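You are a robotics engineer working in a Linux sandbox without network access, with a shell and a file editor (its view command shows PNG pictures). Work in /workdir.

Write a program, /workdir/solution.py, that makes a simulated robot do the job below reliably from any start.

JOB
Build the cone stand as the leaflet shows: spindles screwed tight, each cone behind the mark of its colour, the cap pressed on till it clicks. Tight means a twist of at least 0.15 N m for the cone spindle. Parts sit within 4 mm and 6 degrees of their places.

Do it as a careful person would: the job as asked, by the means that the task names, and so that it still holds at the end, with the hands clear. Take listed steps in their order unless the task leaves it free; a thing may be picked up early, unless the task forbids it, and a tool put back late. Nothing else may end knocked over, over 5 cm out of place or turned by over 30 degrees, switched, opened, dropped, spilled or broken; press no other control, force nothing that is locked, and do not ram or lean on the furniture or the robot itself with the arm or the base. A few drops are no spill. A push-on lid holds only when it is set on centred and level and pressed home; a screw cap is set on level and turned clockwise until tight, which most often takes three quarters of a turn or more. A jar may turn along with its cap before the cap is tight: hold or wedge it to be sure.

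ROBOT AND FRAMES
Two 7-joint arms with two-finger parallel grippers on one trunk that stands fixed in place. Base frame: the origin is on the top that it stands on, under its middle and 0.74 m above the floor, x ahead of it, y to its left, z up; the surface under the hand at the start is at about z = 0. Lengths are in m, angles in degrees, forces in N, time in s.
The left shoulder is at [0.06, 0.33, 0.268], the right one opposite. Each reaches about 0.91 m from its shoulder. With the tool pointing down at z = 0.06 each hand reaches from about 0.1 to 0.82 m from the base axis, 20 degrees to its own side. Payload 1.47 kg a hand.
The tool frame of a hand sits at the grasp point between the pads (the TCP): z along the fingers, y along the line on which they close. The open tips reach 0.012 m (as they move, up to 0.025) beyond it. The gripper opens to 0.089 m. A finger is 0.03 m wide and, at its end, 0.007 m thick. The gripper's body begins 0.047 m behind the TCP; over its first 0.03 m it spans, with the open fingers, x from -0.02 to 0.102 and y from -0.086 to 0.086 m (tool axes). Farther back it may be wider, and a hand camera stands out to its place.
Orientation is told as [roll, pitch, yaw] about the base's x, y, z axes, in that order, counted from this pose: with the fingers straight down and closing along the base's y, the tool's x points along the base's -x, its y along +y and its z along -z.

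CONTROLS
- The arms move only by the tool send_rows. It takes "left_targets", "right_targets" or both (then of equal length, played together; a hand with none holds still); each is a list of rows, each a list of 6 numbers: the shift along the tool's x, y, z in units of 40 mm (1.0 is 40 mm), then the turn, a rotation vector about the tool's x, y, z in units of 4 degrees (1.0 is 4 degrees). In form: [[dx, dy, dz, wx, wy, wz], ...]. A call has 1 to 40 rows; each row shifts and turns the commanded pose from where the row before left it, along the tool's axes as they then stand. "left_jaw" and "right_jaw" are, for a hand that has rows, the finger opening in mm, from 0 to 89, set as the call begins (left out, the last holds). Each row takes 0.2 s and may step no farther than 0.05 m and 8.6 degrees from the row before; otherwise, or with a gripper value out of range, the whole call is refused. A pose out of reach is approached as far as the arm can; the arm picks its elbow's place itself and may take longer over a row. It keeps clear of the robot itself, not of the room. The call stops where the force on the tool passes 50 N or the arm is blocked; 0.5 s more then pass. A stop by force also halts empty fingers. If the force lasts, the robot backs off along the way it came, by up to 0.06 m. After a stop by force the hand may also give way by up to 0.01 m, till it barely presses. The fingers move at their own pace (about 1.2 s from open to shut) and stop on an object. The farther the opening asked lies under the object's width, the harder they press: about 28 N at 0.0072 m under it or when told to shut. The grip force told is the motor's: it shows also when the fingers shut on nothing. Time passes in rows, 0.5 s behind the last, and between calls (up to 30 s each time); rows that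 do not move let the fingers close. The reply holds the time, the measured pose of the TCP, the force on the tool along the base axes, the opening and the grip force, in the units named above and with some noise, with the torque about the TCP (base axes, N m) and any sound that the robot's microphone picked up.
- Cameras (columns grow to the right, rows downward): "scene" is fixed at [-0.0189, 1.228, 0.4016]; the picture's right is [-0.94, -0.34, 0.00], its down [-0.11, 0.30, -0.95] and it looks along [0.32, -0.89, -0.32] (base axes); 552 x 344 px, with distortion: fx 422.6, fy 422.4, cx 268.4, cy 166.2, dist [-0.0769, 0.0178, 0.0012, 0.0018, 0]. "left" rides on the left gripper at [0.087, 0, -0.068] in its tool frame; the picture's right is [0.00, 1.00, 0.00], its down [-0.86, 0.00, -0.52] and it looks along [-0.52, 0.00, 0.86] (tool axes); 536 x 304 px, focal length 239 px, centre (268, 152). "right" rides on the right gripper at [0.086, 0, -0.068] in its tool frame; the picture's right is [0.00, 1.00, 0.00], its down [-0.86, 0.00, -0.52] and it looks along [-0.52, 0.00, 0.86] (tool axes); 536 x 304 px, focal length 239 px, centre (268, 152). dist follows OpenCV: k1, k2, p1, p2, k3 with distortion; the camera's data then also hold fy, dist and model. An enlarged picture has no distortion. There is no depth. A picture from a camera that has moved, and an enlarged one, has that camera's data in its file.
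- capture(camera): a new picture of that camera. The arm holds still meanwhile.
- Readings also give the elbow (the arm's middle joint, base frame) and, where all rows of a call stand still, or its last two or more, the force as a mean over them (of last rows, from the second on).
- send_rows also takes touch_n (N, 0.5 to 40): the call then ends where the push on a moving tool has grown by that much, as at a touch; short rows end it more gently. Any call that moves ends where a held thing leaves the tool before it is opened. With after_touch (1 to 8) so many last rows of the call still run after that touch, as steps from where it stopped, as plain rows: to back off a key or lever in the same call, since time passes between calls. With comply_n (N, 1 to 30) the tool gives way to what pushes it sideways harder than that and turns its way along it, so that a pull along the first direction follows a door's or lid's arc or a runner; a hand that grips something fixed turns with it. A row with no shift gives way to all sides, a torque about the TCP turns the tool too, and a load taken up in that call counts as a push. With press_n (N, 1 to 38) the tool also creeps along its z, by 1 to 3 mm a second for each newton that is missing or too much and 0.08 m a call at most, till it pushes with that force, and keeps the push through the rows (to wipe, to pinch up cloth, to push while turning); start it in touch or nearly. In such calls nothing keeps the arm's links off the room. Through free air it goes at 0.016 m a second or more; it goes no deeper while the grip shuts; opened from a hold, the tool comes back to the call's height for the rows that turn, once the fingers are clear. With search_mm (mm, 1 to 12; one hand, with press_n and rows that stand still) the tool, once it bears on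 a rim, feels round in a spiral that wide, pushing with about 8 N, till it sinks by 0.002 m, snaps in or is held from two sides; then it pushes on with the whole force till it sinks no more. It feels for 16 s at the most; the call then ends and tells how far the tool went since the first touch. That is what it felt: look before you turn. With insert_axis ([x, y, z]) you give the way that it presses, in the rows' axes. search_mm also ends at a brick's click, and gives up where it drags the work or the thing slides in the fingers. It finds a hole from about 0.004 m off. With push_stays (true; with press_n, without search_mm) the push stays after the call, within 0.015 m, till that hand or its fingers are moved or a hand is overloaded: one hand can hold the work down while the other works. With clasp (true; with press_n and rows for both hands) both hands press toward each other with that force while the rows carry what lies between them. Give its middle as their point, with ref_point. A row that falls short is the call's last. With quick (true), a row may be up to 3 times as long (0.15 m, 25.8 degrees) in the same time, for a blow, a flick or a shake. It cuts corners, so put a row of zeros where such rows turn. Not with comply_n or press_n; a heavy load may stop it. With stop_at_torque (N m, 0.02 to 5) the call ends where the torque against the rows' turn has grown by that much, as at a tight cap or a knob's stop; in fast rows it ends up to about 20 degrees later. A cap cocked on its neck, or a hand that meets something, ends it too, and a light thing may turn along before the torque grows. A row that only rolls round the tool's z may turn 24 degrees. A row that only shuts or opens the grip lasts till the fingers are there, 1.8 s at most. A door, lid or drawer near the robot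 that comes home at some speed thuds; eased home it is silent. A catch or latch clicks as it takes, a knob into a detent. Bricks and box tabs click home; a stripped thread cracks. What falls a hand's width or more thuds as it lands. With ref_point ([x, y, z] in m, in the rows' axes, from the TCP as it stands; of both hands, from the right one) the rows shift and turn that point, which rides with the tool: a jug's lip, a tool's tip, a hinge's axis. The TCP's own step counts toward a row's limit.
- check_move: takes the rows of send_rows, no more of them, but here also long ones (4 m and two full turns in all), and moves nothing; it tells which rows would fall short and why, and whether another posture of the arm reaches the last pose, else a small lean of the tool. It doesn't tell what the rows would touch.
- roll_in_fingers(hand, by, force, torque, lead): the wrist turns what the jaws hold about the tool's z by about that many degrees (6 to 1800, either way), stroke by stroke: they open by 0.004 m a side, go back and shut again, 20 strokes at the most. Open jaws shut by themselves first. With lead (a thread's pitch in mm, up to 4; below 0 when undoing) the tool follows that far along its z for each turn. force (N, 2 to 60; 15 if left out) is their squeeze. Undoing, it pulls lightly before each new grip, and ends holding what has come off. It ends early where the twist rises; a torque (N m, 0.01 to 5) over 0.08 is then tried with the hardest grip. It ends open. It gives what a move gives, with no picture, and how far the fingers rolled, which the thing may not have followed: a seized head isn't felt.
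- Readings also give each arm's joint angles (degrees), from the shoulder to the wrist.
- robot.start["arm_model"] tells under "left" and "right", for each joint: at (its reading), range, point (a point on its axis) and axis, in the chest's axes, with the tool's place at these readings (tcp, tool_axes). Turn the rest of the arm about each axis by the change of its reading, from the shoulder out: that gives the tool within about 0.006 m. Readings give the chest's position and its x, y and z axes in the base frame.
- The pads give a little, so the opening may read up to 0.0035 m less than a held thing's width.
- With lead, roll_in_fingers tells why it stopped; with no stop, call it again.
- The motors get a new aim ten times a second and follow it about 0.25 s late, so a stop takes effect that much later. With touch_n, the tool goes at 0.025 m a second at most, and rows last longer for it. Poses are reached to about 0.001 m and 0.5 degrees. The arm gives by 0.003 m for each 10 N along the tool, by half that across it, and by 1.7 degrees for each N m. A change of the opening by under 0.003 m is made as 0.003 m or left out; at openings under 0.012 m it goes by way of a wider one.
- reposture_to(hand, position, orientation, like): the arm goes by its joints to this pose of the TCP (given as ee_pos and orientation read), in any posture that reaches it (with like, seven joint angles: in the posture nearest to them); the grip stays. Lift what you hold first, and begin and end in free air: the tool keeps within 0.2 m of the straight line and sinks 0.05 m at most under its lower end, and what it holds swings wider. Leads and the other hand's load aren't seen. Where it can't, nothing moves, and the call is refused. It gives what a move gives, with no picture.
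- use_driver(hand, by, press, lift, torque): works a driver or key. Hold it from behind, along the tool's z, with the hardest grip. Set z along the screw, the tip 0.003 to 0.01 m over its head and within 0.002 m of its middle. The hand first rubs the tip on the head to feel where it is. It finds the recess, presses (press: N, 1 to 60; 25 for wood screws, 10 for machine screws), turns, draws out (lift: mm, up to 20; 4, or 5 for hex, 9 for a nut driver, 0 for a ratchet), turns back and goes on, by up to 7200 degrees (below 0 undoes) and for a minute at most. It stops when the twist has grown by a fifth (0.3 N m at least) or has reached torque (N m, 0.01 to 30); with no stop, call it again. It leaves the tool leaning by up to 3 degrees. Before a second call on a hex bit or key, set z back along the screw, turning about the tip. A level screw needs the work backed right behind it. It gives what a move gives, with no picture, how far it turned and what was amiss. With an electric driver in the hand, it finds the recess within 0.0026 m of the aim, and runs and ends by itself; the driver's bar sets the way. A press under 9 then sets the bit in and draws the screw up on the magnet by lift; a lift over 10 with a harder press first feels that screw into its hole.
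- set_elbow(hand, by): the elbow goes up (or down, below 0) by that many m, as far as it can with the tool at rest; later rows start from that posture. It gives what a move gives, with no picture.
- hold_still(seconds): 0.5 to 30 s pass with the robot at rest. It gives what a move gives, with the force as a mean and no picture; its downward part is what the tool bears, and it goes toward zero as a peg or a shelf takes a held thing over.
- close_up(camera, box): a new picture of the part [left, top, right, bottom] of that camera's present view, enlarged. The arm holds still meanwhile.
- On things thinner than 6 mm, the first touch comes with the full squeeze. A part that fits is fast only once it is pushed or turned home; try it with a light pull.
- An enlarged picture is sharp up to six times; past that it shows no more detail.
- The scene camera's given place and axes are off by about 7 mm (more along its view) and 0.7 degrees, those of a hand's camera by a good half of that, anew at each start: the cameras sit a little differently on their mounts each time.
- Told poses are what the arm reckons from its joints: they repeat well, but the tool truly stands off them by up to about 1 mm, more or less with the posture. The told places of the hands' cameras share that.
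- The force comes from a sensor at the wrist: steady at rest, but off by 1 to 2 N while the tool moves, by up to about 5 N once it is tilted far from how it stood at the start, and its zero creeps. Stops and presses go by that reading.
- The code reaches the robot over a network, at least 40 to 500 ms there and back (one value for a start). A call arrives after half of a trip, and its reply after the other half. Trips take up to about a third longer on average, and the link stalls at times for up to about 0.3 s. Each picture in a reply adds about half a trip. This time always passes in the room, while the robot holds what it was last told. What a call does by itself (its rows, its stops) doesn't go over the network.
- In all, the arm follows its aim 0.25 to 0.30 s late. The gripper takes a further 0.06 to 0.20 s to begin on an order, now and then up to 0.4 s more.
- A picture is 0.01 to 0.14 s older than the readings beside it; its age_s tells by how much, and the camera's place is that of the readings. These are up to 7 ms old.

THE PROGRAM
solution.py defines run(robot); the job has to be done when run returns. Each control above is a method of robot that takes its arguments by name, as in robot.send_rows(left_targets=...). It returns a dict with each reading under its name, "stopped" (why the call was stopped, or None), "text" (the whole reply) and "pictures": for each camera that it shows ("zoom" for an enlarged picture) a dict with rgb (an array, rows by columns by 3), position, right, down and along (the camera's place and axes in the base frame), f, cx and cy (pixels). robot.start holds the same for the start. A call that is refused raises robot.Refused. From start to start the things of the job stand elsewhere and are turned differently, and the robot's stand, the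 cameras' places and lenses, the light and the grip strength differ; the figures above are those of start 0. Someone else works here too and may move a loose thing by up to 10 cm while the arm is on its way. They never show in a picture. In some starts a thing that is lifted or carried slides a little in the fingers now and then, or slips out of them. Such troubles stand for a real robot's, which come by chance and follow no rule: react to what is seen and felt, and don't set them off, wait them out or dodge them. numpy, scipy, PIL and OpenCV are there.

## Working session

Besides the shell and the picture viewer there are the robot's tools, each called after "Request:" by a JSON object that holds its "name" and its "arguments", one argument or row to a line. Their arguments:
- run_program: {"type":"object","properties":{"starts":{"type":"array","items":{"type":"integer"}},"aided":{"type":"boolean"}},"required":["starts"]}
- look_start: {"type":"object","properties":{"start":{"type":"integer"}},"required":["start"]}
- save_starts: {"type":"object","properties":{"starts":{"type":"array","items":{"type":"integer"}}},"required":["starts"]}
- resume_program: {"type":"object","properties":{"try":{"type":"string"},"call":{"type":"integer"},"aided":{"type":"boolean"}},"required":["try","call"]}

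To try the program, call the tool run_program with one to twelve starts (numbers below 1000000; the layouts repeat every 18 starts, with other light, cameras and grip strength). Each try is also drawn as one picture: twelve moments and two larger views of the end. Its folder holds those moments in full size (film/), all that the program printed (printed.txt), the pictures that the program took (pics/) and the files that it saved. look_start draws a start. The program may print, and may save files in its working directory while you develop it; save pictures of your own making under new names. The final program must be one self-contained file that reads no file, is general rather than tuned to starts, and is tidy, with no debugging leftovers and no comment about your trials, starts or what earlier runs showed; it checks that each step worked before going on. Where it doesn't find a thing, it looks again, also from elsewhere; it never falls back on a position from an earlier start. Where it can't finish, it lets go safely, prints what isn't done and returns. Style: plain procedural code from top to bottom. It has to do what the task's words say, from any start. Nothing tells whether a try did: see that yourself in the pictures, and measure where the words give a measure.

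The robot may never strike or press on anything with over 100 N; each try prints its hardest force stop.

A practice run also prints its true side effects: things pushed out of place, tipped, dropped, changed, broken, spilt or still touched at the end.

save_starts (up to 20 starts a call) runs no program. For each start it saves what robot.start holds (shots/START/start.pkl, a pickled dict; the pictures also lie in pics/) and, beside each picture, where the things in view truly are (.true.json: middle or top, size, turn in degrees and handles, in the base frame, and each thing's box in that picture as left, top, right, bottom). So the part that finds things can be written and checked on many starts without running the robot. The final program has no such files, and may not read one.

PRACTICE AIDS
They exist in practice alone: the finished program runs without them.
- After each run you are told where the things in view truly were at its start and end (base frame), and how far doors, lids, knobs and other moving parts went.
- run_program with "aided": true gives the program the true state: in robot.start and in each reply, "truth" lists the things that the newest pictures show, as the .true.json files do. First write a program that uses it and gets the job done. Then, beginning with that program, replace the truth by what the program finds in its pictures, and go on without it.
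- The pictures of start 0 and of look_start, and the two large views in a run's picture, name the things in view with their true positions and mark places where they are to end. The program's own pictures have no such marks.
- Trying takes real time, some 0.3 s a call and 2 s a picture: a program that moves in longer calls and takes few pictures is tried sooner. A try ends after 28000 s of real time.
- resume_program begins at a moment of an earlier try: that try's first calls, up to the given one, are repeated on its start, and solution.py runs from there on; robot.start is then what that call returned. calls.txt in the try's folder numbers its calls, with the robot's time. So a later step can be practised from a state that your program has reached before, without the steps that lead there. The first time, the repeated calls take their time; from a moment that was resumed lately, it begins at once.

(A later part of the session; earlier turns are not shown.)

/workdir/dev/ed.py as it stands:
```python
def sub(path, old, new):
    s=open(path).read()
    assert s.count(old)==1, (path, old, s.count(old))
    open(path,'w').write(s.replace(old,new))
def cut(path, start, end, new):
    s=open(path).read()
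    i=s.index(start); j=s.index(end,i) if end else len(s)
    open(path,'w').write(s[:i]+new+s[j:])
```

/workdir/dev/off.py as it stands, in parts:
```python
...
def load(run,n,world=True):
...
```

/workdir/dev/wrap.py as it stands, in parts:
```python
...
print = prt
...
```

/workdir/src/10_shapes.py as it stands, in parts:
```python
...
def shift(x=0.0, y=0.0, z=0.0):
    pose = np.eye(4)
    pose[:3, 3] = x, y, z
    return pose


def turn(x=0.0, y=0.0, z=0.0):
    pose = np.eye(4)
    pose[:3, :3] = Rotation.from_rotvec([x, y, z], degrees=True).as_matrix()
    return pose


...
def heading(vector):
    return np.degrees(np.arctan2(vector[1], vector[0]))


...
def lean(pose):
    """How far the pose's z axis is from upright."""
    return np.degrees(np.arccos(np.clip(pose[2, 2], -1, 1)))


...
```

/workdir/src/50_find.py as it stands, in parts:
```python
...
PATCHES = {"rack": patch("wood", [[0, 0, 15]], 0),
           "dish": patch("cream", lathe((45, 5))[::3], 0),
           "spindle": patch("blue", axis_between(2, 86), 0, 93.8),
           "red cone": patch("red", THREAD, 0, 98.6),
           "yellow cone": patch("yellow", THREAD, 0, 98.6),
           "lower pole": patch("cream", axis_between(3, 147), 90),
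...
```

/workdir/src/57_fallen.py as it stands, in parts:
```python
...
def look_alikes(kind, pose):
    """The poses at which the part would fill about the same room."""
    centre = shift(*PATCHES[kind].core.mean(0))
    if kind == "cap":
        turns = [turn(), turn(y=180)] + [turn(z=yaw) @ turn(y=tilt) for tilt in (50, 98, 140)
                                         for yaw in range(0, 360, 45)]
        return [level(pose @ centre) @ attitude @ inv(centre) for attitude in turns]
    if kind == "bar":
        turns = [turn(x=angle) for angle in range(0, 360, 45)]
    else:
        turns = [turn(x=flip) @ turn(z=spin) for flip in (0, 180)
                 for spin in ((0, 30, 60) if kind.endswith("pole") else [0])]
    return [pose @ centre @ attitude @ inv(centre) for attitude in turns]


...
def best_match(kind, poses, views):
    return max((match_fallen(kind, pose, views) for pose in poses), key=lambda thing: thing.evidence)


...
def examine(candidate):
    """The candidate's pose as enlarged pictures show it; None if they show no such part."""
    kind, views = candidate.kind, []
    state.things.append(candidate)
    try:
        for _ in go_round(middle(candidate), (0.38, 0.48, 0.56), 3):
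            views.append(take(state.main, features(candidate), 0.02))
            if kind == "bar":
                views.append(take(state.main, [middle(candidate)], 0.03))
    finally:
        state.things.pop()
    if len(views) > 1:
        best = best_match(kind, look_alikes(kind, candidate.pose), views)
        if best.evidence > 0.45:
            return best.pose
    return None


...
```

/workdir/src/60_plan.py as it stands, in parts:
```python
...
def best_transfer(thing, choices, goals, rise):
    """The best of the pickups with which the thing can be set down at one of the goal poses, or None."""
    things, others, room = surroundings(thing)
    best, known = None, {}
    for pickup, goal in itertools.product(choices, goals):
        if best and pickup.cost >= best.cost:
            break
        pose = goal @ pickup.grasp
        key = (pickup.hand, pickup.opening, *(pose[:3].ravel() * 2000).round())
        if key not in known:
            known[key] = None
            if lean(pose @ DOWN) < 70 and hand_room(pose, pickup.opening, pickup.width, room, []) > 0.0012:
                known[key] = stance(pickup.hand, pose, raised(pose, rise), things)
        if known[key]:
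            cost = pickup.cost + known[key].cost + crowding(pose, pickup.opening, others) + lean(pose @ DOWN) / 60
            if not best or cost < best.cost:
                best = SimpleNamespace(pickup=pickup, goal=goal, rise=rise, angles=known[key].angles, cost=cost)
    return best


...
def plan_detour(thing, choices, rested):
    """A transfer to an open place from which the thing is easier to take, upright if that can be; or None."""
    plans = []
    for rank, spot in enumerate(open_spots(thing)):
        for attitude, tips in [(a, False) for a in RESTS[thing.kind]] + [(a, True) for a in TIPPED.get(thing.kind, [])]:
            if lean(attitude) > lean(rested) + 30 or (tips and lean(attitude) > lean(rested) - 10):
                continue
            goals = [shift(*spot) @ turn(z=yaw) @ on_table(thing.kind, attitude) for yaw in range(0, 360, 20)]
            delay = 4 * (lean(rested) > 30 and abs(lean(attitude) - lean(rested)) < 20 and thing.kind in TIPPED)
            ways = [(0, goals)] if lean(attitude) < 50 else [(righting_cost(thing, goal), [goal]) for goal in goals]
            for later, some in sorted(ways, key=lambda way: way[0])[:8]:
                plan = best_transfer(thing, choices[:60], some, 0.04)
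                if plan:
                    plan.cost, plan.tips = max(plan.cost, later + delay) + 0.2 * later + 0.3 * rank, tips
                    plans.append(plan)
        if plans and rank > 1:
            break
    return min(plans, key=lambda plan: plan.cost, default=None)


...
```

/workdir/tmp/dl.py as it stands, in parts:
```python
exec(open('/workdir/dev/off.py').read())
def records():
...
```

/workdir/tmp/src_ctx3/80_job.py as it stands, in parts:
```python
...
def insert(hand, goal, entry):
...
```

```bash
cd /workdir && python3 - <<'EOF'
import sys,os; sys.path.insert(0,'/workdir/dev')
from ed import *
f='/workdir/src/57_fallen.py'
sub(f,"for flip in (0, 180)\n","for flip in ([0] if kind == \"dish\" else (0, 180))\n")
sub(f,'''        if best.evidence > 0.45:
''','''        along = np.linalg.svd(PATCHES[kind].core - PATCHES[kind].core.mean(0))[2][0]
        best = best_match(kind, [best.pose @ shift(*by * along) for by in np.linspace(-0.03, 0.03, 7)], views)
        if best.evidence > 0.45:
''')
EOF
export OMP_NUM_THREADS=1 OPENBLAS_NUM_THREADS=1; (timeout 560 python3 tmp/d6.py "r['kind'] in ('bar','cap')" > tmp/o1.txt 2>&1 &  timeout 560 python3 tmp/d6.py "'pole' in r['kind'] or r['kind']=='spindle'" > tmp/o2.txt 2>&1; wait); cat tmp/o1.txt tmp/o2.txt
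```

```text
72 7 bar 92/92 z30 | tip c3.1 t0 w16 sl14->45 lean45 | fit c1.4 t-10 w24 sl10->10 lean0 7s
73 4 bar 169/169 z24 | tip c4.9 t0 w12 sl11->45 lean135 | tip c3.5 t0 w16 sl0->45 lean45 | fit c1.4 t-10 w24 sl10->10 lean0 21s
74 5 bar 14/14 z23 | fit c7.9 t-45 w24 sl39->45 lean0 2s
75 5 bar 0/0 z8 | fit c5.5 t10 w24 sl10->10 lean0 2s
75 6 bar 0/0 z8 | det c7.2 t-20 w24 sl20->20 lean0 | fit c0.4 t0 w24 sl0->0 lean0 3s
76 4 bar 180/180 z26 | tip c4.8 t-10 w12 sl10->46 lean135 | tip c3.7 t0 w16 sl0->45 lean45 | fit c1.4 t-10 w24 sl10->10 lean0 18s
77 2 bar 90/90 z29 | tip c3.9 t0 w16 sl13->45 lean45 | fit c0.8 t0 w24 sl0->0 lean0 6s
78 5 bar 171/171 z23 | tip c4.8 t0 w12 sl9->45 lean135 | tip c2.5 t0 w16 sl0->45 lean45 | fit c1.3 t0 w24 sl0->0 lean0 10s
80 6 bar 0/0 z8 | fit c0.5 t0 w24 sl0->0 lean0 0s
82 4 bar 90/90 z11 | tip c2.3 t0 w16 sl0->45 lean45 | fit c0.9 t0 w24 sl0->0 lean0 11s
83 5 bar 45/45 z14 | shove c5.9 | shove c3.6 | shove c2.3 | shove c3.6 | shove c2.3 22s
86 10 bar no fit
89 5 bar 0/0 z8 | fit c4.4 t-20 w24 sl20->20 lean0 0s
72 8 cap 98/98 z12 | det c9.9 t-120 w18 sl31->31 lean98 | tip c3.9 t-55 w25 sl43->30 lean25 | fit c0.1 t0 w25 sl0->0 lean0 31s
72 9 cap 0/0 z9 | fit c1.1 t-20 w25 sl20->20 lean0 5s
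74 6 cap 180/180 z9 | tip c5.9 t160 w25 sl20->48 lean112 | tip c4.3 t-55 w25 sl43->30 lean25 | fit c0.1 t0 w25 sl0->0 lean0 42s
74 7 cap 179/180 z8 | tip c5.6 t-150 w25 sl29->38 lean112 | tip c4.0 t-55 w25 sl43->30 lean25 | fit c0.1 t0 w25 sl0->0 lean0 47s
75 7 cap 0/0 z9 | fit c0.1 t0 w25 sl0->0 lean0 4s
75 8 cap 98/98 z13 | tip c8.0 t65 w25 sl33->40 lean25 | fit c0.1 t0 w25 sl0->0 lean0 17s
76 5 cap 157/157 z35 | tip c5.9 t120 w25 sl37->8 lean112 | tip c3.8 t-55 w25 sl43->30 lean25 | fit c0.2 t0 w25 sl0->0 lean0 46s
77 3 cap no fit
78 6 cap 180/180 z9 | det c5.9 t143 w25 sl37->45 lean98 | tip c4.0 t-55 w25 sl43->30 lean25 | fit c0.1 t0 w25 sl0->0 lean0 43s
78 7 cap no fit
80 7 cap 98/98 z11 | tip c3.9 t65 w25 sl33->40 lean25 | fit c0.1 t0 w25 sl0->0 lean0 18s
82 5 cap 98/98 z13 | tip c4.6 t55 w25 sl43->30 lean25 | fit c0.1 t0 w25 sl0->0 lean0 19s
82 6 cap 180/180 z8 | shove c5.4 | shove c4.0 | shove c2.9 | shove c2.1 | shove c2.1 135s
83 6 cap 99/98 z12 | tip c7.2 t65 w25 sl34->40 lean25 | fit c0.6 t-10 w25 sl10->10 lean0 15s
83 7 cap 179/180 z8 | NONE (0 pickups) 25s
72 5 lower pole 0/0 z87 | fit c0.6 t0 w16 sl0->0 lean0 1s
73 1 lower pole 0/0 z75 | fit c0.4 t0 w16 sl0->0 lean0 1s
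74 3 lower pole 79/79 z22 | det c5.7 t-90 w16 sl11->0 lean90 | fit c3.9 t-65 w16 sl25->65 lean0 12s
75 3 lower pole 84/84 z32 | det c9.6 t-90 w16 sl22->0 lean90 | fit c3.8 t-65 w16 sl25->65 lean0 16s
78 3 lower pole 77/77 z33 | det c7.2 t-90 w16 sl18->0 lean90 | fit c4.2 t-65 w16 sl25->65 lean0 12s
80 4 lower pole 101/101 z20 | fit c5.4 t65 w16 sl36->65 lean0 8s
82 3 lower pole 0/0 z92 | fit c0.9 t0 w16 sl0->0 lean0 2s
83 3 lower pole 0/0 z86 | fit c0.6 t0 w16 sl0->0 lean0 1s
86 8 lower pole no fit
89 4 lower pole no fit
72 1 spindle 0/0 z86 | fit c0.2 t0 w22 sl0->0 lean0 3s
72 2 spindle 94/93 z10 | det c7.2 t-105 w22 sl23->23 lean94 | fit c4.3 t-65 w22 sl29->65 lean0 15s
72 3 spindle 102/102 z32 | det c5.5 t90 w22 sl12->4 lean94 | fit c4.1 t-65 w22 sl29->65 lean0 15s
80 1 spindle 94/94 z10 | det c5.7 t-105 w22 sl11->11 lean94 | fit c4.0 t-55 w22 sl39->55 lean0 17s
86 4 spindle 0/0 z48 | fit c0.2 t0 w22 sl0->0 lean0 4s
86 5 spindle 94/94 z10 | det c5.5 t-105 w22 sl11->11 lean94 | fit c4.2 t-65 w22 sl29->65 lean0 16s
89 1 spindle 0/0 z66 | fit c0.6 t-10 w22 sl10->10 lean0 4s
72 6 upper pole 106/105 z24 | fit c4.9 t65 w16 sl41->65 lean0 2s
73 2 upper pole 94/92 z10 | fit c6.1 t-65 w16 sl30->65 lean0 6s
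73 3 upper pole 92/92 z10 | fit c4.3 t-65 w16 sl27->65 lean0 3s
74 4 upper pole no fit
75 4 upper pole 0/0 z94 | fit c0.3 t0 w16 sl0->0 lean0 0s
76 3 upper pole 0/0 z82 | fit c0.2 t0 w16 sl0->0 lean0 1s
77 1 upper pole 83/84 z32 | det c8.8 t-105 w16 sl29->13 lean92 | fit c4.1 t-55 w16 sl37->55 lean0 14s
78 4 upper pole no fit
80 5 upper pole 91/90 z25 | det c5.7 t-105 w16 sl14->13 lean92 | fit c4.2 t-65 w16 sl27->65 lean0 6s
83 4 upper pole 101/100 z20 | det c5.7 t90 w16 sl18->2 lean92 | fit c4.1 t-55 w16 sl37->55 lean0 7s
86 9 upper pole 88/87 z28 | shove c9.6 | shove c5.9 | fit c8.8 t-65 w16 sl23->65 lean0 25s
```

```bash
cd /workdir && python3 - <<'EOF'
import sys,os; sys.path.insert(0,'/workdir/dev')
from ed import *
f='/workdir/src/60_plan.py'
sub(f,'''        pose = goal @ pickup.grasp
        key = (pickup.hand, pickup.opening,''','''        if lean(goal) > 10 and thing.kind != "bar":
            goal = goal @ turn(z=-heading(pickup.grasp[:, 2]))
        pose = goal @ pickup.grasp
        key = (pickup.hand, pickup.opening,''')
sub(f,'choices[:60]','choices')
EOF
(timeout 500 python3 tmp/d6.py "(r['S'],r['k']) in ((82,6),(74,6),(86,9),(72,2),(75,8))" > tmp/o1.txt 2>&1 &); grep -n -B12 "no way to take the dish" runs/022_start80/log.txt | grep -vE "^[0-9]+-#" | cut -c1-170 | head -20; python3 - <<'EOF'
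import pickle,numpy as np,json
d=pickle.load(open('/workdir/runs/022_start80/v012.pkl','rb'));print([(k,p[:3,3].round(3).tolist(),l) for k,p,l,c in d['things'] if k in('dish','base')])
for l in json.load(open('/workdir/shots/8/pics/000_scene.true.json')) if 0 else []: print(l)
EOF
grep -n -m1 -B14 "no clear way" runs/022_start89/log.txt | cut -c1-200; grep -n -m1 -B6 "did not get" runs/022_start73/log.txt | cut -c1-260
```

```text
68-   rim [0.2 0.3] sunk 5.7 [-0.1 -0.3 -0.5]
70-   seated dish [225.1 -64.3  18.5] lean 0.2
73-   match o11 v19 dish sup 0.98 n 101 share 0.92 d [-1.2  1.   1. ] [ 0.1 -0.1 -0. ] at [225.4 -64.4  19. ]
74-CHECKPOINT 77 done dish real 328
75:PRINT there is no way to take the dish
76:PRINT there is no way to take the dish
77:PRINT there is no way to take the dish
78:PRINT there is no way to take the dish
[('base', [0.225, -0.15, 0.0], False), ('dish', [0.156, 0.216, 0.0], False), ('dish', [0.398, 0.136, 0.0], False)]
438-#483 t773 send_r l {targets: 6} p[ 48.4 158.2 233.9] F[0.2, -0.4, -0.5] M[0.05, 0.07, -0.02] g0.0 q[118 -75 -34 160 -13 89 98]  
439-#484 t775 send_r l {targets: 5} p[ 48.9 158.7 400.7] F[0.4, -0.7, -0.8] M[0.1, 0.1, -0.02] g0.0 q[126 -63 -24 130 -2 106 104]  
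440-#485 t777 send_r l {targets: 1, jaw: 89.0} p[ 48.8 158.6 400.7] F[0.1, -0.6, -0.6] M[0.08, 0.04, -0.02] g88.7 q[126 -63 -24 130 -2 106 104]  
441-#486 t778 send_r l {targets: 3} p[ 48.5 158.7 511.5] F[0.1, -0.2, -0.5] M[0.03, 0.06, 0.0] g88.7 q[130 -50 -22 104  2 118 107]  
442-#487 t783 repost l {like: [112, -40, 0, 101, 0, 118, -54]} p[-13.3 148.8 510.7] F[0.3, -0.6, -0.1] M[0.09, 0.06, 0.0] g88.7 q[109 -40  1 101  1 118 -56]  
443-#488 t784 send_r l {targets: 4} p[-12.8 149.2 386.1] F[0.3, -0.3, 0.1] M[0.06, 0.05, 0.0] g88.7 q[109 -53  1 131  1 102 -56]  
444-#492 t788 repost l {like: [113, -63, 0, 134, 0, 109, -119]} p[  9.8 205.3 385.7] F[0.4, -0.6, -0.2] M[0.09, 0.08, 0.01] g88.7 q[ 112 -64  0 134  0 109 -119]  
445-#493 t789 send_r l {targets: 1} p[  9.8 205.2 385.9] F[0.4, -0.5, -0.1] M[0.07, 0.07, 0.01] g88.7 q[ 112 -64  0 134  0 109 -119]  
446-#497 t795 repost l {like: [82, -52, 0, 131, 0, 101, 56]} p[ 90.8 131.4 386.2] F[0.3, -0.2, -0.1] M[0.03, 0.06, 0.0] g88.7 q[ 85 -51 -2 130 -2 101 58]  
447-#498 t796 send_r l {targets: 1} p[ 90.7 131.5 386.1] F[0.3, -0.2, 0.0] M[0.02, 0.05, 0.01] g88.7 q[ 85 -52 -2 130 -2 101 58]  
448-#502 t800 repost l {like: [78, -62, 0, 134, 0, 108, 117]} p[ 87.4 191.8 386.2] F[0.2, -0.4, -0.2] M[0.06, 0.04, 0.0] g88.7 q[ 72 -62  2 134  2 109 113]  
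449-#503 t801 send_r l {targets: 1} p[ 87.5 191.6 386.2] F[0.2, -0.4, -0.2] M[0.06, 0.04, 0.01] g88.7 q[ 72 -62  2 134  2 109 113]  
450-#506 t807 repost l {like: [112, -51, -1, 131, 0, 100, -56]} p[-12.7 135.9 383.4] F[0.5, -0.4, -0.2] M[0.05, 0.08, 0.0] g88.7 q[109 -50  1 131  0 100 -57]  
451-#507 t809 send_r l {targets: 7} p[-12.8 135.8 133.4] F[-0.1, -0.3, -0.4] M[0.06, 0.0, 0.0] g88.7 q[109 -53  2 173  2 60 -58]  
452:NOTE no clear way for the left hand
440-NOTE drop cap at [112.8 255.   21. ]
441-#473 t644 send_r l {targets: 2, jaw: 36.4} p[119.2 245.5  42.5] F[0.1, 0.5, -0.9] M[0.0, 0.05, 0.02] g36.4 q[ 55 -14  1 170  0 62  0]  
442-#474 t645 send_r l {targets: 3} p[119.1 245.5  42.5] F[0.1, 0.5, -0.9] M[0.01, 0.05, 0.03] g36.4 q[ 55 -14  1 170  0 62  0]  
443-#475 t647 send_r l {targets: 1, jaw: 0.0} p[119.1 245.5  42.4] F[-0.1, 0.5, -0.9] M[0.0, 0.03, 0.03] g0.0 q[ 55 -14  1 170  0 62  0]  
444-PRINT the cap slipped out of the fingers
445-#476 t648 send_r l {targets: 6} p[119.2 245.4  43.5] F[-0.2, 0.5, -0.9] M[0.0, 0.02, 0.02] g0.0 q[ 55 -14  1 170  0 62  0]  left hand out of reach, approached as far as the arm can: row 1 (row 1: the arm would meet the robot's body; short by 0.013 m and 0.
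446:PRINT the left hand did not get where it should (out of reach)
```

```bash
cd /workdir && ls && wc -l src/*.py && cat dev/build.sh && cat tmp/o1.txt | tail -40
```

```text
dev
pics
runs
shots
solution.py
src
start0
tmp
   210 src/10_shapes.py
   231 src/20_arm.py
   153 src/30_move.py
   222 src/40_vision.py
   147 src/50_find.py
   194 src/55_look.py
   194 src/57_fallen.py
   248 src/60_plan.py
   161 src/70_handle.py
   435 src/80_job.py
  2195 total
#!/bin/bash
# usage: build.sh final | build.sh dev [extra files...]   (RESUME=path for a resumed run)
cd /workdir
if [ "$1" = final ]; then cat src/*.py > solution.py
else shift; { cat src/*.py; echo "RESUME = '$RESUME'"; cat "$@" /dev/null; cat dev/wrap.py; cat dev/post.py 2>/dev/null; } > solution.py; fi
python3 -c "import ast;ast.parse(open('/workdir/solution.py').read())" && wc -l solution.py
```

```bash
cd /workdir && cat src/10_shapes.py src/20_arm.py
```

```text
"""Builds the cone stand in the leaflet's order.

Every thing is a pose and a few convex pieces. The same pieces are laid over the hand cameras'
pictures to measure where the thing is, and are used to keep the hands clear of it.
Poses are 4 x 4 matrices in the base frame, in metres; angles are in degrees.
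"""
import itertools
from types import SimpleNamespace

import cv2
import numpy as np
from numpy.linalg import inv, norm
from scipy import ndimage
from scipy.spatial import ConvexHull
from scipy.spatial.transform import Rotation

HANDS = ("left", "right")
state = SimpleNamespace()


class Failed(Exception):
    """A step cannot be done."""


def attempt(action, *arguments):
    """Does the action, and tells whether that worked."""
    try:
        action(*arguments)
    except Failed as trouble:
        print("Trouble: %s." % trouble)
        return False
    return True


# ---------------------------------------------------------------- poses

DOWN = np.diag([-1.0, 1.0, -1.0, 1.0])


def shift(x=0.0, y=0.0, z=0.0):
    pose = np.eye(4)
    pose[:3, 3] = x, y, z
    return pose


def turn(x=0.0, y=0.0, z=0.0):
    pose = np.eye(4)
    pose[:3, :3] = Rotation.from_rotvec([x, y, z], degrees=True).as_matrix()
    return pose


def apply(pose, points):
    return np.asarray(points) @ pose[:3, :3].T + pose[:3, 3]


def rotation_vector(pose):
    return Rotation.from_matrix(pose[:3, :3]).as_rotvec(degrees=True)


def heading(vector):
    return np.degrees(np.arctan2(vector[1], vector[0]))


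def wrapped(angle):
    return (angle + 180) % 360 - 180


def lean(pose):
    """How far the pose's z axis is from upright."""
    return np.degrees(np.arccos(np.clip(pose[2, 2], -1, 1)))


def apart(a, b):
    return norm(a[:3, 3] - b[:3, 3])


def is_like(a, b, distance, angle):
    return apart(a, b) < distance and norm(rotation_vector(inv(a) @ b)) < angle


def raised(pose, by):
    return shift(z=by) @ pose


def level(pose):
    """The frame at the pose's origin with the base's axes."""
    return shift(*pose[:3, 3])


# ---------------------------------------------------------------- shapes (in mm)

# A tone is the mix of red, green and blue in which a piece is brighter than what lies round it,
# and then the weight given to an edge of any other colour.
LIGHT, DARK = (0.34, 0.33, 0.33, 0.3), (-0.34, -0.33, -0.33, 0)
WARM, BLUE = (1.0, 0.0, -1.0, 0), (-0.8, 0.0, 0.8, 0)
RED, YELLOW, GREEN = (1.0, -0.7, -0.3, 0), (0.5, 0.5, -1.0, 0), (-1.0, 0.7, 0.3, 0)
CREAM, PAINT, CHROME = (1.0, 0.3, -0.9, 0), (1.0, 0.3, -0.9, 0.3), (0, 0, 0, 0.4)


def block(length, width, bottom, top, x=0, y=0):
    return np.array([[x + a * length / 2, y + b * width / 2, z]
                     for a in (-1, 1) for b in (-1, 1) for z in {bottom, top}], float)


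def lathe(*profile, x=0, y=0):
    angles = np.linspace(0, 2 * np.pi, 36, endpoint=False)
    return np.array([[x + r * np.cos(a), y + r * np.sin(a), z] for r, z in profile for a in angles])


def piece(points, tone=None, solid=True, opaque=True):
    """A convex piece. Its outline is looked for if it has a tone. If solid it blocks, if opaque it hides."""
    points = np.asarray(points, float) / 1000
    planes = np.unique(ConvexHull(points).equations.round(7), axis=0) if opaque else None
    return SimpleNamespace(points=points, tone=tone, planes=planes, solid=solid, opaque=opaque)


def face(points, tone):
    return piece(points, tone, solid=False, opaque=False)


def cone_shape(tone):
    return [piece(lathe((45.7, 0), (45.7, 5), (30, 26)), GREEN),
            piece(lathe((26, 26), (26, 136), (23.7, 153), (13.8, 165)), tone),
            piece(lathe((13.4, 165), (13.4, 172)), GREEN)]


def on_leaflet(left, right, bottom, top, back=0):
    """A rectangle on the leaflet's leaning sheet."""
    return apply(shift(y=back - 96.5) @ turn(x=-27), [[x, 0, z] for x in (left, right) for z in (bottom, top)])


STUD_X, MARK_X, MARK_Y, SLAB_TOP, STUD_TOP, SOCKET_TOP = 85, 32, -55, 18, 42, 52
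SHAPES = {
    "base": [piece(block(300, 136, 0, SLAB_TOP)),
             face(block(24, 16, SLAB_TOP, SLAB_TOP, -MARK_X, MARK_Y), WARM),
             face(block(24, 16, SLAB_TOP, SLAB_TOP, MARK_X, MARK_Y), WARM),
             piece(block(28, 28, SLAB_TOP, SOCKET_TOP), PAINT),
             face(block(28, 28, SOCKET_TOP, SOCKET_TOP), LIGHT),
             piece(lathe((4, SLAB_TOP), (4, STUD_TOP - 1), (3, STUD_TOP), x=-STUD_X), CHROME),
             piece(lathe((4, SLAB_TOP), (4, STUD_TOP - 1), (3, STUD_TOP), x=STUD_X), CHROME)],
    "leaflet": [piece(np.vstack([on_leaflet(-210, 210, 0, 297), block(420, 193, 0, 0)])),
                face(on_leaflet(25, 175, 12, 82, -0.5), DARK)],
    "backdrop": [piece(block(3000, 200, 0, 1000, y=210))],
    "finished stand": [piece(block(24, 24, 0, 304)), piece(block(190, 24, 280, 296))]
                      + [piece(lathe(*profile, x=x)) for x in (-STUD_X, STUD_X)
                         for profile in (((58, 18), (58, 28), (26, 46)), ((26, 46), (26, 192)))],
    "rack": [piece(block(150, 60, 0, 12), WARM),
             piece(block(44, 44, 12, 33, -45)),
             piece(block(44, 44, 12, 33, 45))],
    "dish": [piece(lathe((52, 0), (54, 3))),
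             piece(lathe((52, 0), (57.7, 9)), CREAM, solid=False),
             piece(lathe((12, 3), (12, 14))),
             face(lathe((4.5, 14)), DARK)],
    "spindle": [piece(lathe((12, 0), (12, 20)), BLUE),
                piece(lathe((11, 20), (7.6, 85.5), (2.8, 95)), BLUE)],
    "red cone": cone_shape(RED),
    "yellow cone": cone_shape(YELLOW),
    "lower pole": [piece(block(16, 16, 0, 150), PAINT),
                   face(block(15.2, 15.2, 0, 0), CHROME),
                   face(block(15.2, 15.2, 150, 150), CHROME)],
    "upper pole": [piece(block(23.6, 23.6, 0, 32), CHROME),
                   piece(block(16, 16, 32, 140), PAINT),
                   face(block(15.2, 15.2, 140, 140), CHROME),
                   piece(block(9.4, 9.4, 140, 163.4), CHROME),
                   face(block(8.2, 8.2, 164, 164), CHROME)],
    "bar": [piece(block(24, 24, 0, 16), CREAM),
            face(block(10.6, 10.6, 16, 16), DARK),
            piece(block(64, 11.6, 0.3, 15.7, -44), CREAM),
            piece(block(64, 11.6, 0.3, 15.7, 44), CREAM),
            piece(lathe((9.5, 0), (9.5, 16), x=-85), RED),
            piece(lathe((9.5, 0), (9.5, 16), x=85), RED)],
    "cap": [piece(lathe((12.25, 0), (12.25, 14.6), (11.4, 16.7), (9.2, 18)), DARK)],
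}
# The attitudes in which each loose part can rest on the table.
RESTS = {"dish": [turn()], "spindle": [turn(), turn(y=93.8)],
         "red cone": [turn(), turn(y=98.6)], "yellow cone": [turn(), turn(y=98.6)],
         "lower pole": [turn(), turn(y=90)], "upper pole": [turn(), turn(y=92)],
         "bar": [turn(), turn(x=90), turn(x=-90), turn(x=180)], "cap": [turn(), turn(y=98), turn(y=180)]}


def new_thing(kind, pose):
    """A loose thing. Once it is built in it has a carrier and a side, and is done when it is also fast."""
    return SimpleNamespace(kind=kind, pose=pose, pieces=SHAPES[kind], carrier=None, side=None, done=False,
                           lost=False, detours=0)


def corners(thing):
    return np.vstack([p.points for p in thing.pieces])


def middle(thing):
    points = corners(thing)
    return apply(thing.pose, (points.min(0) + points.max(0)) / 2)


def top(thing):
    return apply(thing.pose, corners(thing))[:, 2].max()


def on_table(kind, attitude):
    """The pose in this attitude with the thing's middle over the origin and its lowest point on the table."""
    thing = new_thing(kind, attitude)
    return shift(*-middle(thing)[:2], -apply(attitude, corners(thing))[:, 2].min()) @ attitude


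def placed_planes(planes, pose):
    normals = planes[:, :3] @ pose[:3, :3].T
    return np.c_[normals, planes[:, 3] - normals @ pose[:3, 3]]


# ---------------------------------------------------------------- the arms' build

def act(control, **arguments):
    try:
        reply = getattr(state.robot, control)(**arguments)
    except state.robot.Refused as refusal:
        raise Failed("the robot refused: %s" % refusal) from refusal
    if "left_ee_pos" in reply:
        state.reading = reply
    return reply


def tcp(hand):
    pose = shift(*state.reading[hand + "_ee_pos"])
    pose[:3, :3] = Rotation.from_euler("xyz", state.reading[hand + "_orientation"], degrees=True).as_matrix()
    return pose @ DOWN


def joints(hand):
    return np.array(state.reading[hand + "_joint angles"], float)


def gap(hand):
    return state.reading[hand + "_finger_gap"]


def force(hand):
    return np.array(state.reading[hand + "_contact_force"], float)


def other(hand):
    return HANDS[1 - HANDS.index(hand)]


def straight_arm(model, chest):
    """The arm's joint points, axes and tool with all joints at zero."""
    points, axes = np.array(model["point"]) + chest, np.array(model["axis"], float)
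    tool = shift(*(np.array(model["tcp"]) + chest))
    tool[:3, :3] = np.array(model["tool_axes"]).T
    for j, angle in enumerate(model["at"]):
        back = shift(*points[j]) @ turn(*(-angle * axes[j] / norm(axes[j]))) @ shift(*-points[j])
        points[j + 1:] = apply(back, points[j + 1:])
        axes[j + 1:] = axes[j + 1:] @ back[:3, :3].T
        tool = back @ tool
    return SimpleNamespace(points=points, signs=axes.round().sum(1), tip=tool[:3, 3], tool=tool[:3, :3].round(),
                           limits=np.array(model["range"], float), shoulder=points[1],
                           column=SimpleNamespace(pose=shift(*points[1, :2]), pieces=COLUMN))


def about(axis, angles):
    """Rotation matrices about x, y or z (0, 1, 2), one for each angle in radians."""
    i, j = (axis + 1) % 3, (axis + 2) % 3
    matrices = np.tile(np.eye(3), (len(angles), 1, 1))
    matrices[:, i, i] = matrices[:, j, j] = np.cos(angles)
    matrices[:, j, i], matrices[:, i, j] = np.sin(angles), -np.sin(angles)
    return matrices


def forward(hand, postures):
    """The joint points and the tool's pose for each row of joint angles."""
    arm = state.arms[hand]
    angles = np.radians(np.atleast_2d(postures) * arm.signs)
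    rotation, points = np.eye(3), [np.tile(arm.points[0], (len(angles), 1))]
    for j, link in enumerate(np.diff(np.vstack([arm.points, arm.tip]), axis=0)):
        rotation = rotation @ about(1 if j % 2 else 2, angles[:, j])
        points.append(points[-1] + rotation @ link)
    poses = np.tile(np.eye(4), (len(angles), 1, 1))
    poses[:, :3, :3], poses[:, :3, 3] = rotation @ arm.tool, points[-1]
    return np.stack(points, 1), poses


def postures(hand, pose):
    """All joint angles that reach the pose, with the last joint taken in small steps."""
    arm = state.arms[hand]
    points, flange = arm.points, pose[:3, :3] @ arm.tool.T
    q7 = np.radians(np.arange(-168, 168.1, 1.5))
    frame6 = flange @ about(2, -q7)
    reach = pose[:3, 3] - flange @ (arm.tip - points[6]) - frame6 @ (points[6] - points[5]) - points[0]
    upper, fore = points[3] - points[0], points[5] - points[3]
    length = norm(reach, axis=1)
    bend = (length ** 2 - upper @ upper - fore @ fore) / (2 * norm(upper) * norm(fore))
    q4 = np.arccos(np.clip(bend, -1, 1)) + np.arctan2(upper[0], upper[2]) - np.arctan2(fore[0], fore[2])
    elbow = about(1, q4)
    line0 = upper + elbow @ fore
    line0 /= norm(line0, axis=1, keepdims=True)
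    side0 = np.cross([0, 1, 0], line0)
    line = reach / length[:, None]
    along = (frame6[:, :, 1] * line).sum(1)
    across = frame6[:, :, 1] - along[:, None] * line
    cosine = -(elbow[:, :, 2] * line0).sum(1) * along / (
        (elbow[:, :, 2] * side0).sum(1) * norm(across, axis=1) + 1e-12)
    across /= norm(across, axis=1, keepdims=True) + 1e-12
    exists = (np.abs(bend) < 1) & (np.abs(cosine) < 1)
    found = []
    for swivel in (1, -1):
        sine = swivel * np.sqrt(np.clip(1 - cosine ** 2, 0, 1))
        side = cosine[:, None] * across + sine[:, None] * np.cross(line, across)
        frame3 = (np.stack([line, side, np.cross(line, side)], 2)
                  @ np.stack([line0, side0, np.cross(line0, side0)], 1))
        wrist = (frame3 @ elbow).transpose(0, 2, 1) @ frame6
        q5, q6 = np.arctan2(-wrist[:, 0, 1], wrist[:, 1, 1]), np.arctan2(-wrist[:, 2, 0], wrist[:, 2, 2])
        for sign in (1, -1):
            q1 = np.arctan2(sign * frame3[:, 1, 2], sign * frame3[:, 0, 2])
            q2 = sign * np.arccos(np.clip(frame3[:, 2, 2], -1, 1))
            q3 = np.arctan2(sign * frame3[:, 2, 1], -sign * frame3[:, 2, 0])
            found.append(np.stack([q1, q2, q3, q4, q5, q6, q7], 1)[exists])
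    found = np.degrees(np.vstack(found)) * arm.signs
    return found[((found > arm.limits[:, 0] + 3) & (found < arm.limits[:, 1] - 3)).all(1)]


def awkwardness(angles):
    """Zero with the elbow up and every joint well within its range."""
    q1, q2, q3, q4, q5, q6, q7 = np.moveaxis(angles, -1, 0)
    return ((np.abs(q3) + np.abs(q5)) / 60 + np.maximum(q4 - 172, 0) / 4 + np.maximum(15 - q4, 0) / 10
            + np.maximum(np.abs(q7) - 120, 0) / 30 + np.maximum(np.abs(q1) - 140, 0) / 20
            + np.maximum(np.abs(q2) - 95, 0) / 10 + np.maximum(np.abs(q6 - 70) - 55, 0) / 25)


def posture(hand, pose, near=None):
    """The least awkward joint angles for the pose, or those close to `near`; None if out of reach."""
    found = postures(hand, pose)
    if not len(found):
        return None
    cost = awkwardness(found)
    if near is not None:
        cost = cost + norm(found - near, axis=1) / 20
    return found[cost.argmin()]


# ---------------------------------------------------------------- clearance

def finger_tip(opening):
    """How far the fingertips reach beyond the TCP."""
    return np.sqrt(0.055 ** 2 - (opening / 2 - 0.0089) ** 2) - 0.030


def balls(xs, ys, zs, radius):
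    return np.array([[x, y, z, radius] for x in xs for y in ys for z in zs], float) / 1000


HAND_BODY = np.vstack([
    balls([4], [-26, 0, 26], [-72, -98, -125], 29), balls([0], [0], [-150, -190, -230], 48),
    balls([-44], [-6, 6], [-91, -107], 17), balls([90], [0], [-82], 20),
    balls([42], [0], [-116], 12), balls([58], [0], [-105], 11), balls([73], [0], [-94], 11)])


def hand_balls(opening):
    """The hand as balls (x, y, z, radius) in the tool frame."""
    half, tip = opening * 500, finger_tip(opening) * 1000
    knuckle = np.interp(half, [0, 16, 44.5], [51, 66, 86]), np.interp(half, [0, 16, 44.5], [-38, -45, -67])
    finger = [balls([-11.5, -4, 4, 11.5], [half + 3.5], tip - np.array([3.5, 11, 19, 27, 35]), 3.6),
              balls([0], [half + 6], tip - np.array([16, 28]), 8)]
    for part in np.linspace(0, 1, 4):
        y, z = (1 - part) * np.array([half + 12, tip - 45]) + part * (np.array(knuckle) - [11, 4])
        finger.append(balls([-6, 6], [y], [z], 12))
    finger = np.vstack(finger)
    return np.vstack([finger, finger * [1, -1, 1, 1], HAND_BODY])


def moved_balls(poses, local):
    poses = np.reshape(poses, (-1, 4, 4))
    centres = local[:, :3] @ poses[:, :3, :3].transpose(0, 2, 1) + poses[:, None, :3, 3]
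    return np.c_[centres.reshape(-1, 3), np.tile(local[:, 3], len(poses))]


def arm_balls(hand, angles):
    """Balls along the upper arm and the forearm with their housings, for each row of joint angles."""
    shoulder, elbow, wrist = np.moveaxis(forward(hand, angles)[0][:, [1, 3, 5]], 1, 0)
    upper, fore = elbow - shoulder, wrist - elbow
    inward = 0.072 if hand == "right" else -0.072
    by_shoulder = inward * about(2, np.radians(np.atleast_2d(angles)[:, 0] * state.arms[hand].signs[0]))[:, :, 1]
    by_elbow = -inward * np.cross(upper, fore) / norm(np.cross(upper, fore), axis=1, keepdims=True)
    centres = ([shoulder + by_shoulder + part * upper for part in (0, 0.2, 0.4)]
               + [shoulder + part * upper for part in (0.2, 0.4, 0.6, 0.8, 1)]
               + [elbow + by_elbow + part * fore for part in (0, 0.2, 0.4)]
               + [elbow + part * fore for part in (0.4, 0.6, 0.8, 1)])
    return np.c_[np.vstack(centres), np.full(len(upper) * len(centres), 0.053)]


def robot_balls(hand):
    return np.vstack([moved_balls(tcp(hand), hand_balls(gap(hand))), arm_balls(hand, joints(hand))])


COLUMN = [piece(lathe((64, 0), (64, 12))), piece(lathe((50, 0), (50, 200))),
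          piece(lathe((50, 170), (68, 230), (68, 300), (50, 330)))]
BULGE = [piece(lathe((35, 200), (68, 235), (68, 450)))]
MAST = SimpleNamespace(pose=np.eye(4), pieces=[piece(lathe((48, 0), (48, 120))),
                                               piece(lathe((40, 0), (40, 700), x=-20))])
TABLE = SimpleNamespace(pose=np.eye(4), pieces=[piece(block(4000, 4000, -500, 0))])


def fixtures():
    return [arm.column for arm in state.arms.values()] + [MAST] + state.bulges


def solids(things, quality="solid"):
    """For each piece that is solid, or opaque: its planes, and the two corners of the box round it."""
    found = []
    for thing in things:
        for part in thing.pieces:
            if getattr(part, quality):
                points = apply(thing.pose, part.points)
                found.append((placed_planes(part.planes, thing.pose), points.min(0), points.max(0)))
    return found


def clearance(spheres, obstacles, enough=0.05):
    """The least distance between the balls and the obstacles, told up to `enough`."""
    least, centres, radii = enough, spheres[:, :3], spheres[:, 3]
    low, high = centres - radii[:, None] - enough, centres + radii[:, None] + enough
    for planes, bottom, ceiling in obstacles:
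        near = ((high > bottom) & (low < ceiling)).all(1)
        if near.any():
            beyond = (centres[near] @ planes[:, :3].T + planes[:, 3]).max(1)
            boxed = norm(np.maximum(0, np.maximum(bottom - centres[near], centres[near] - ceiling)), axis=1)
            least = min(least, (np.maximum(beyond, np.where(boxed > 0, boxed, -1)) - radii[near]).min())
    return least


def ball_clearance(first, second):
    return (norm(first[:, None, :3] - second[:, :3], axis=2) - first[:, None, 3] - second[:, 3]).min()


def line_of(start, end, step=0.012):
    """Poses from start to end, on a straight line and with an even turn."""
    twist = rotation_vector(inv(start) @ end)
    count = int(max(1, np.ceil(apart(start, end) / step), np.ceil(norm(twist) / 8)))
    return [shift(*(end[:3, 3] - start[:3, 3]) * part) @ start @ turn(*twist * part)
            for part in np.linspace(0, 1, count + 1)]
```

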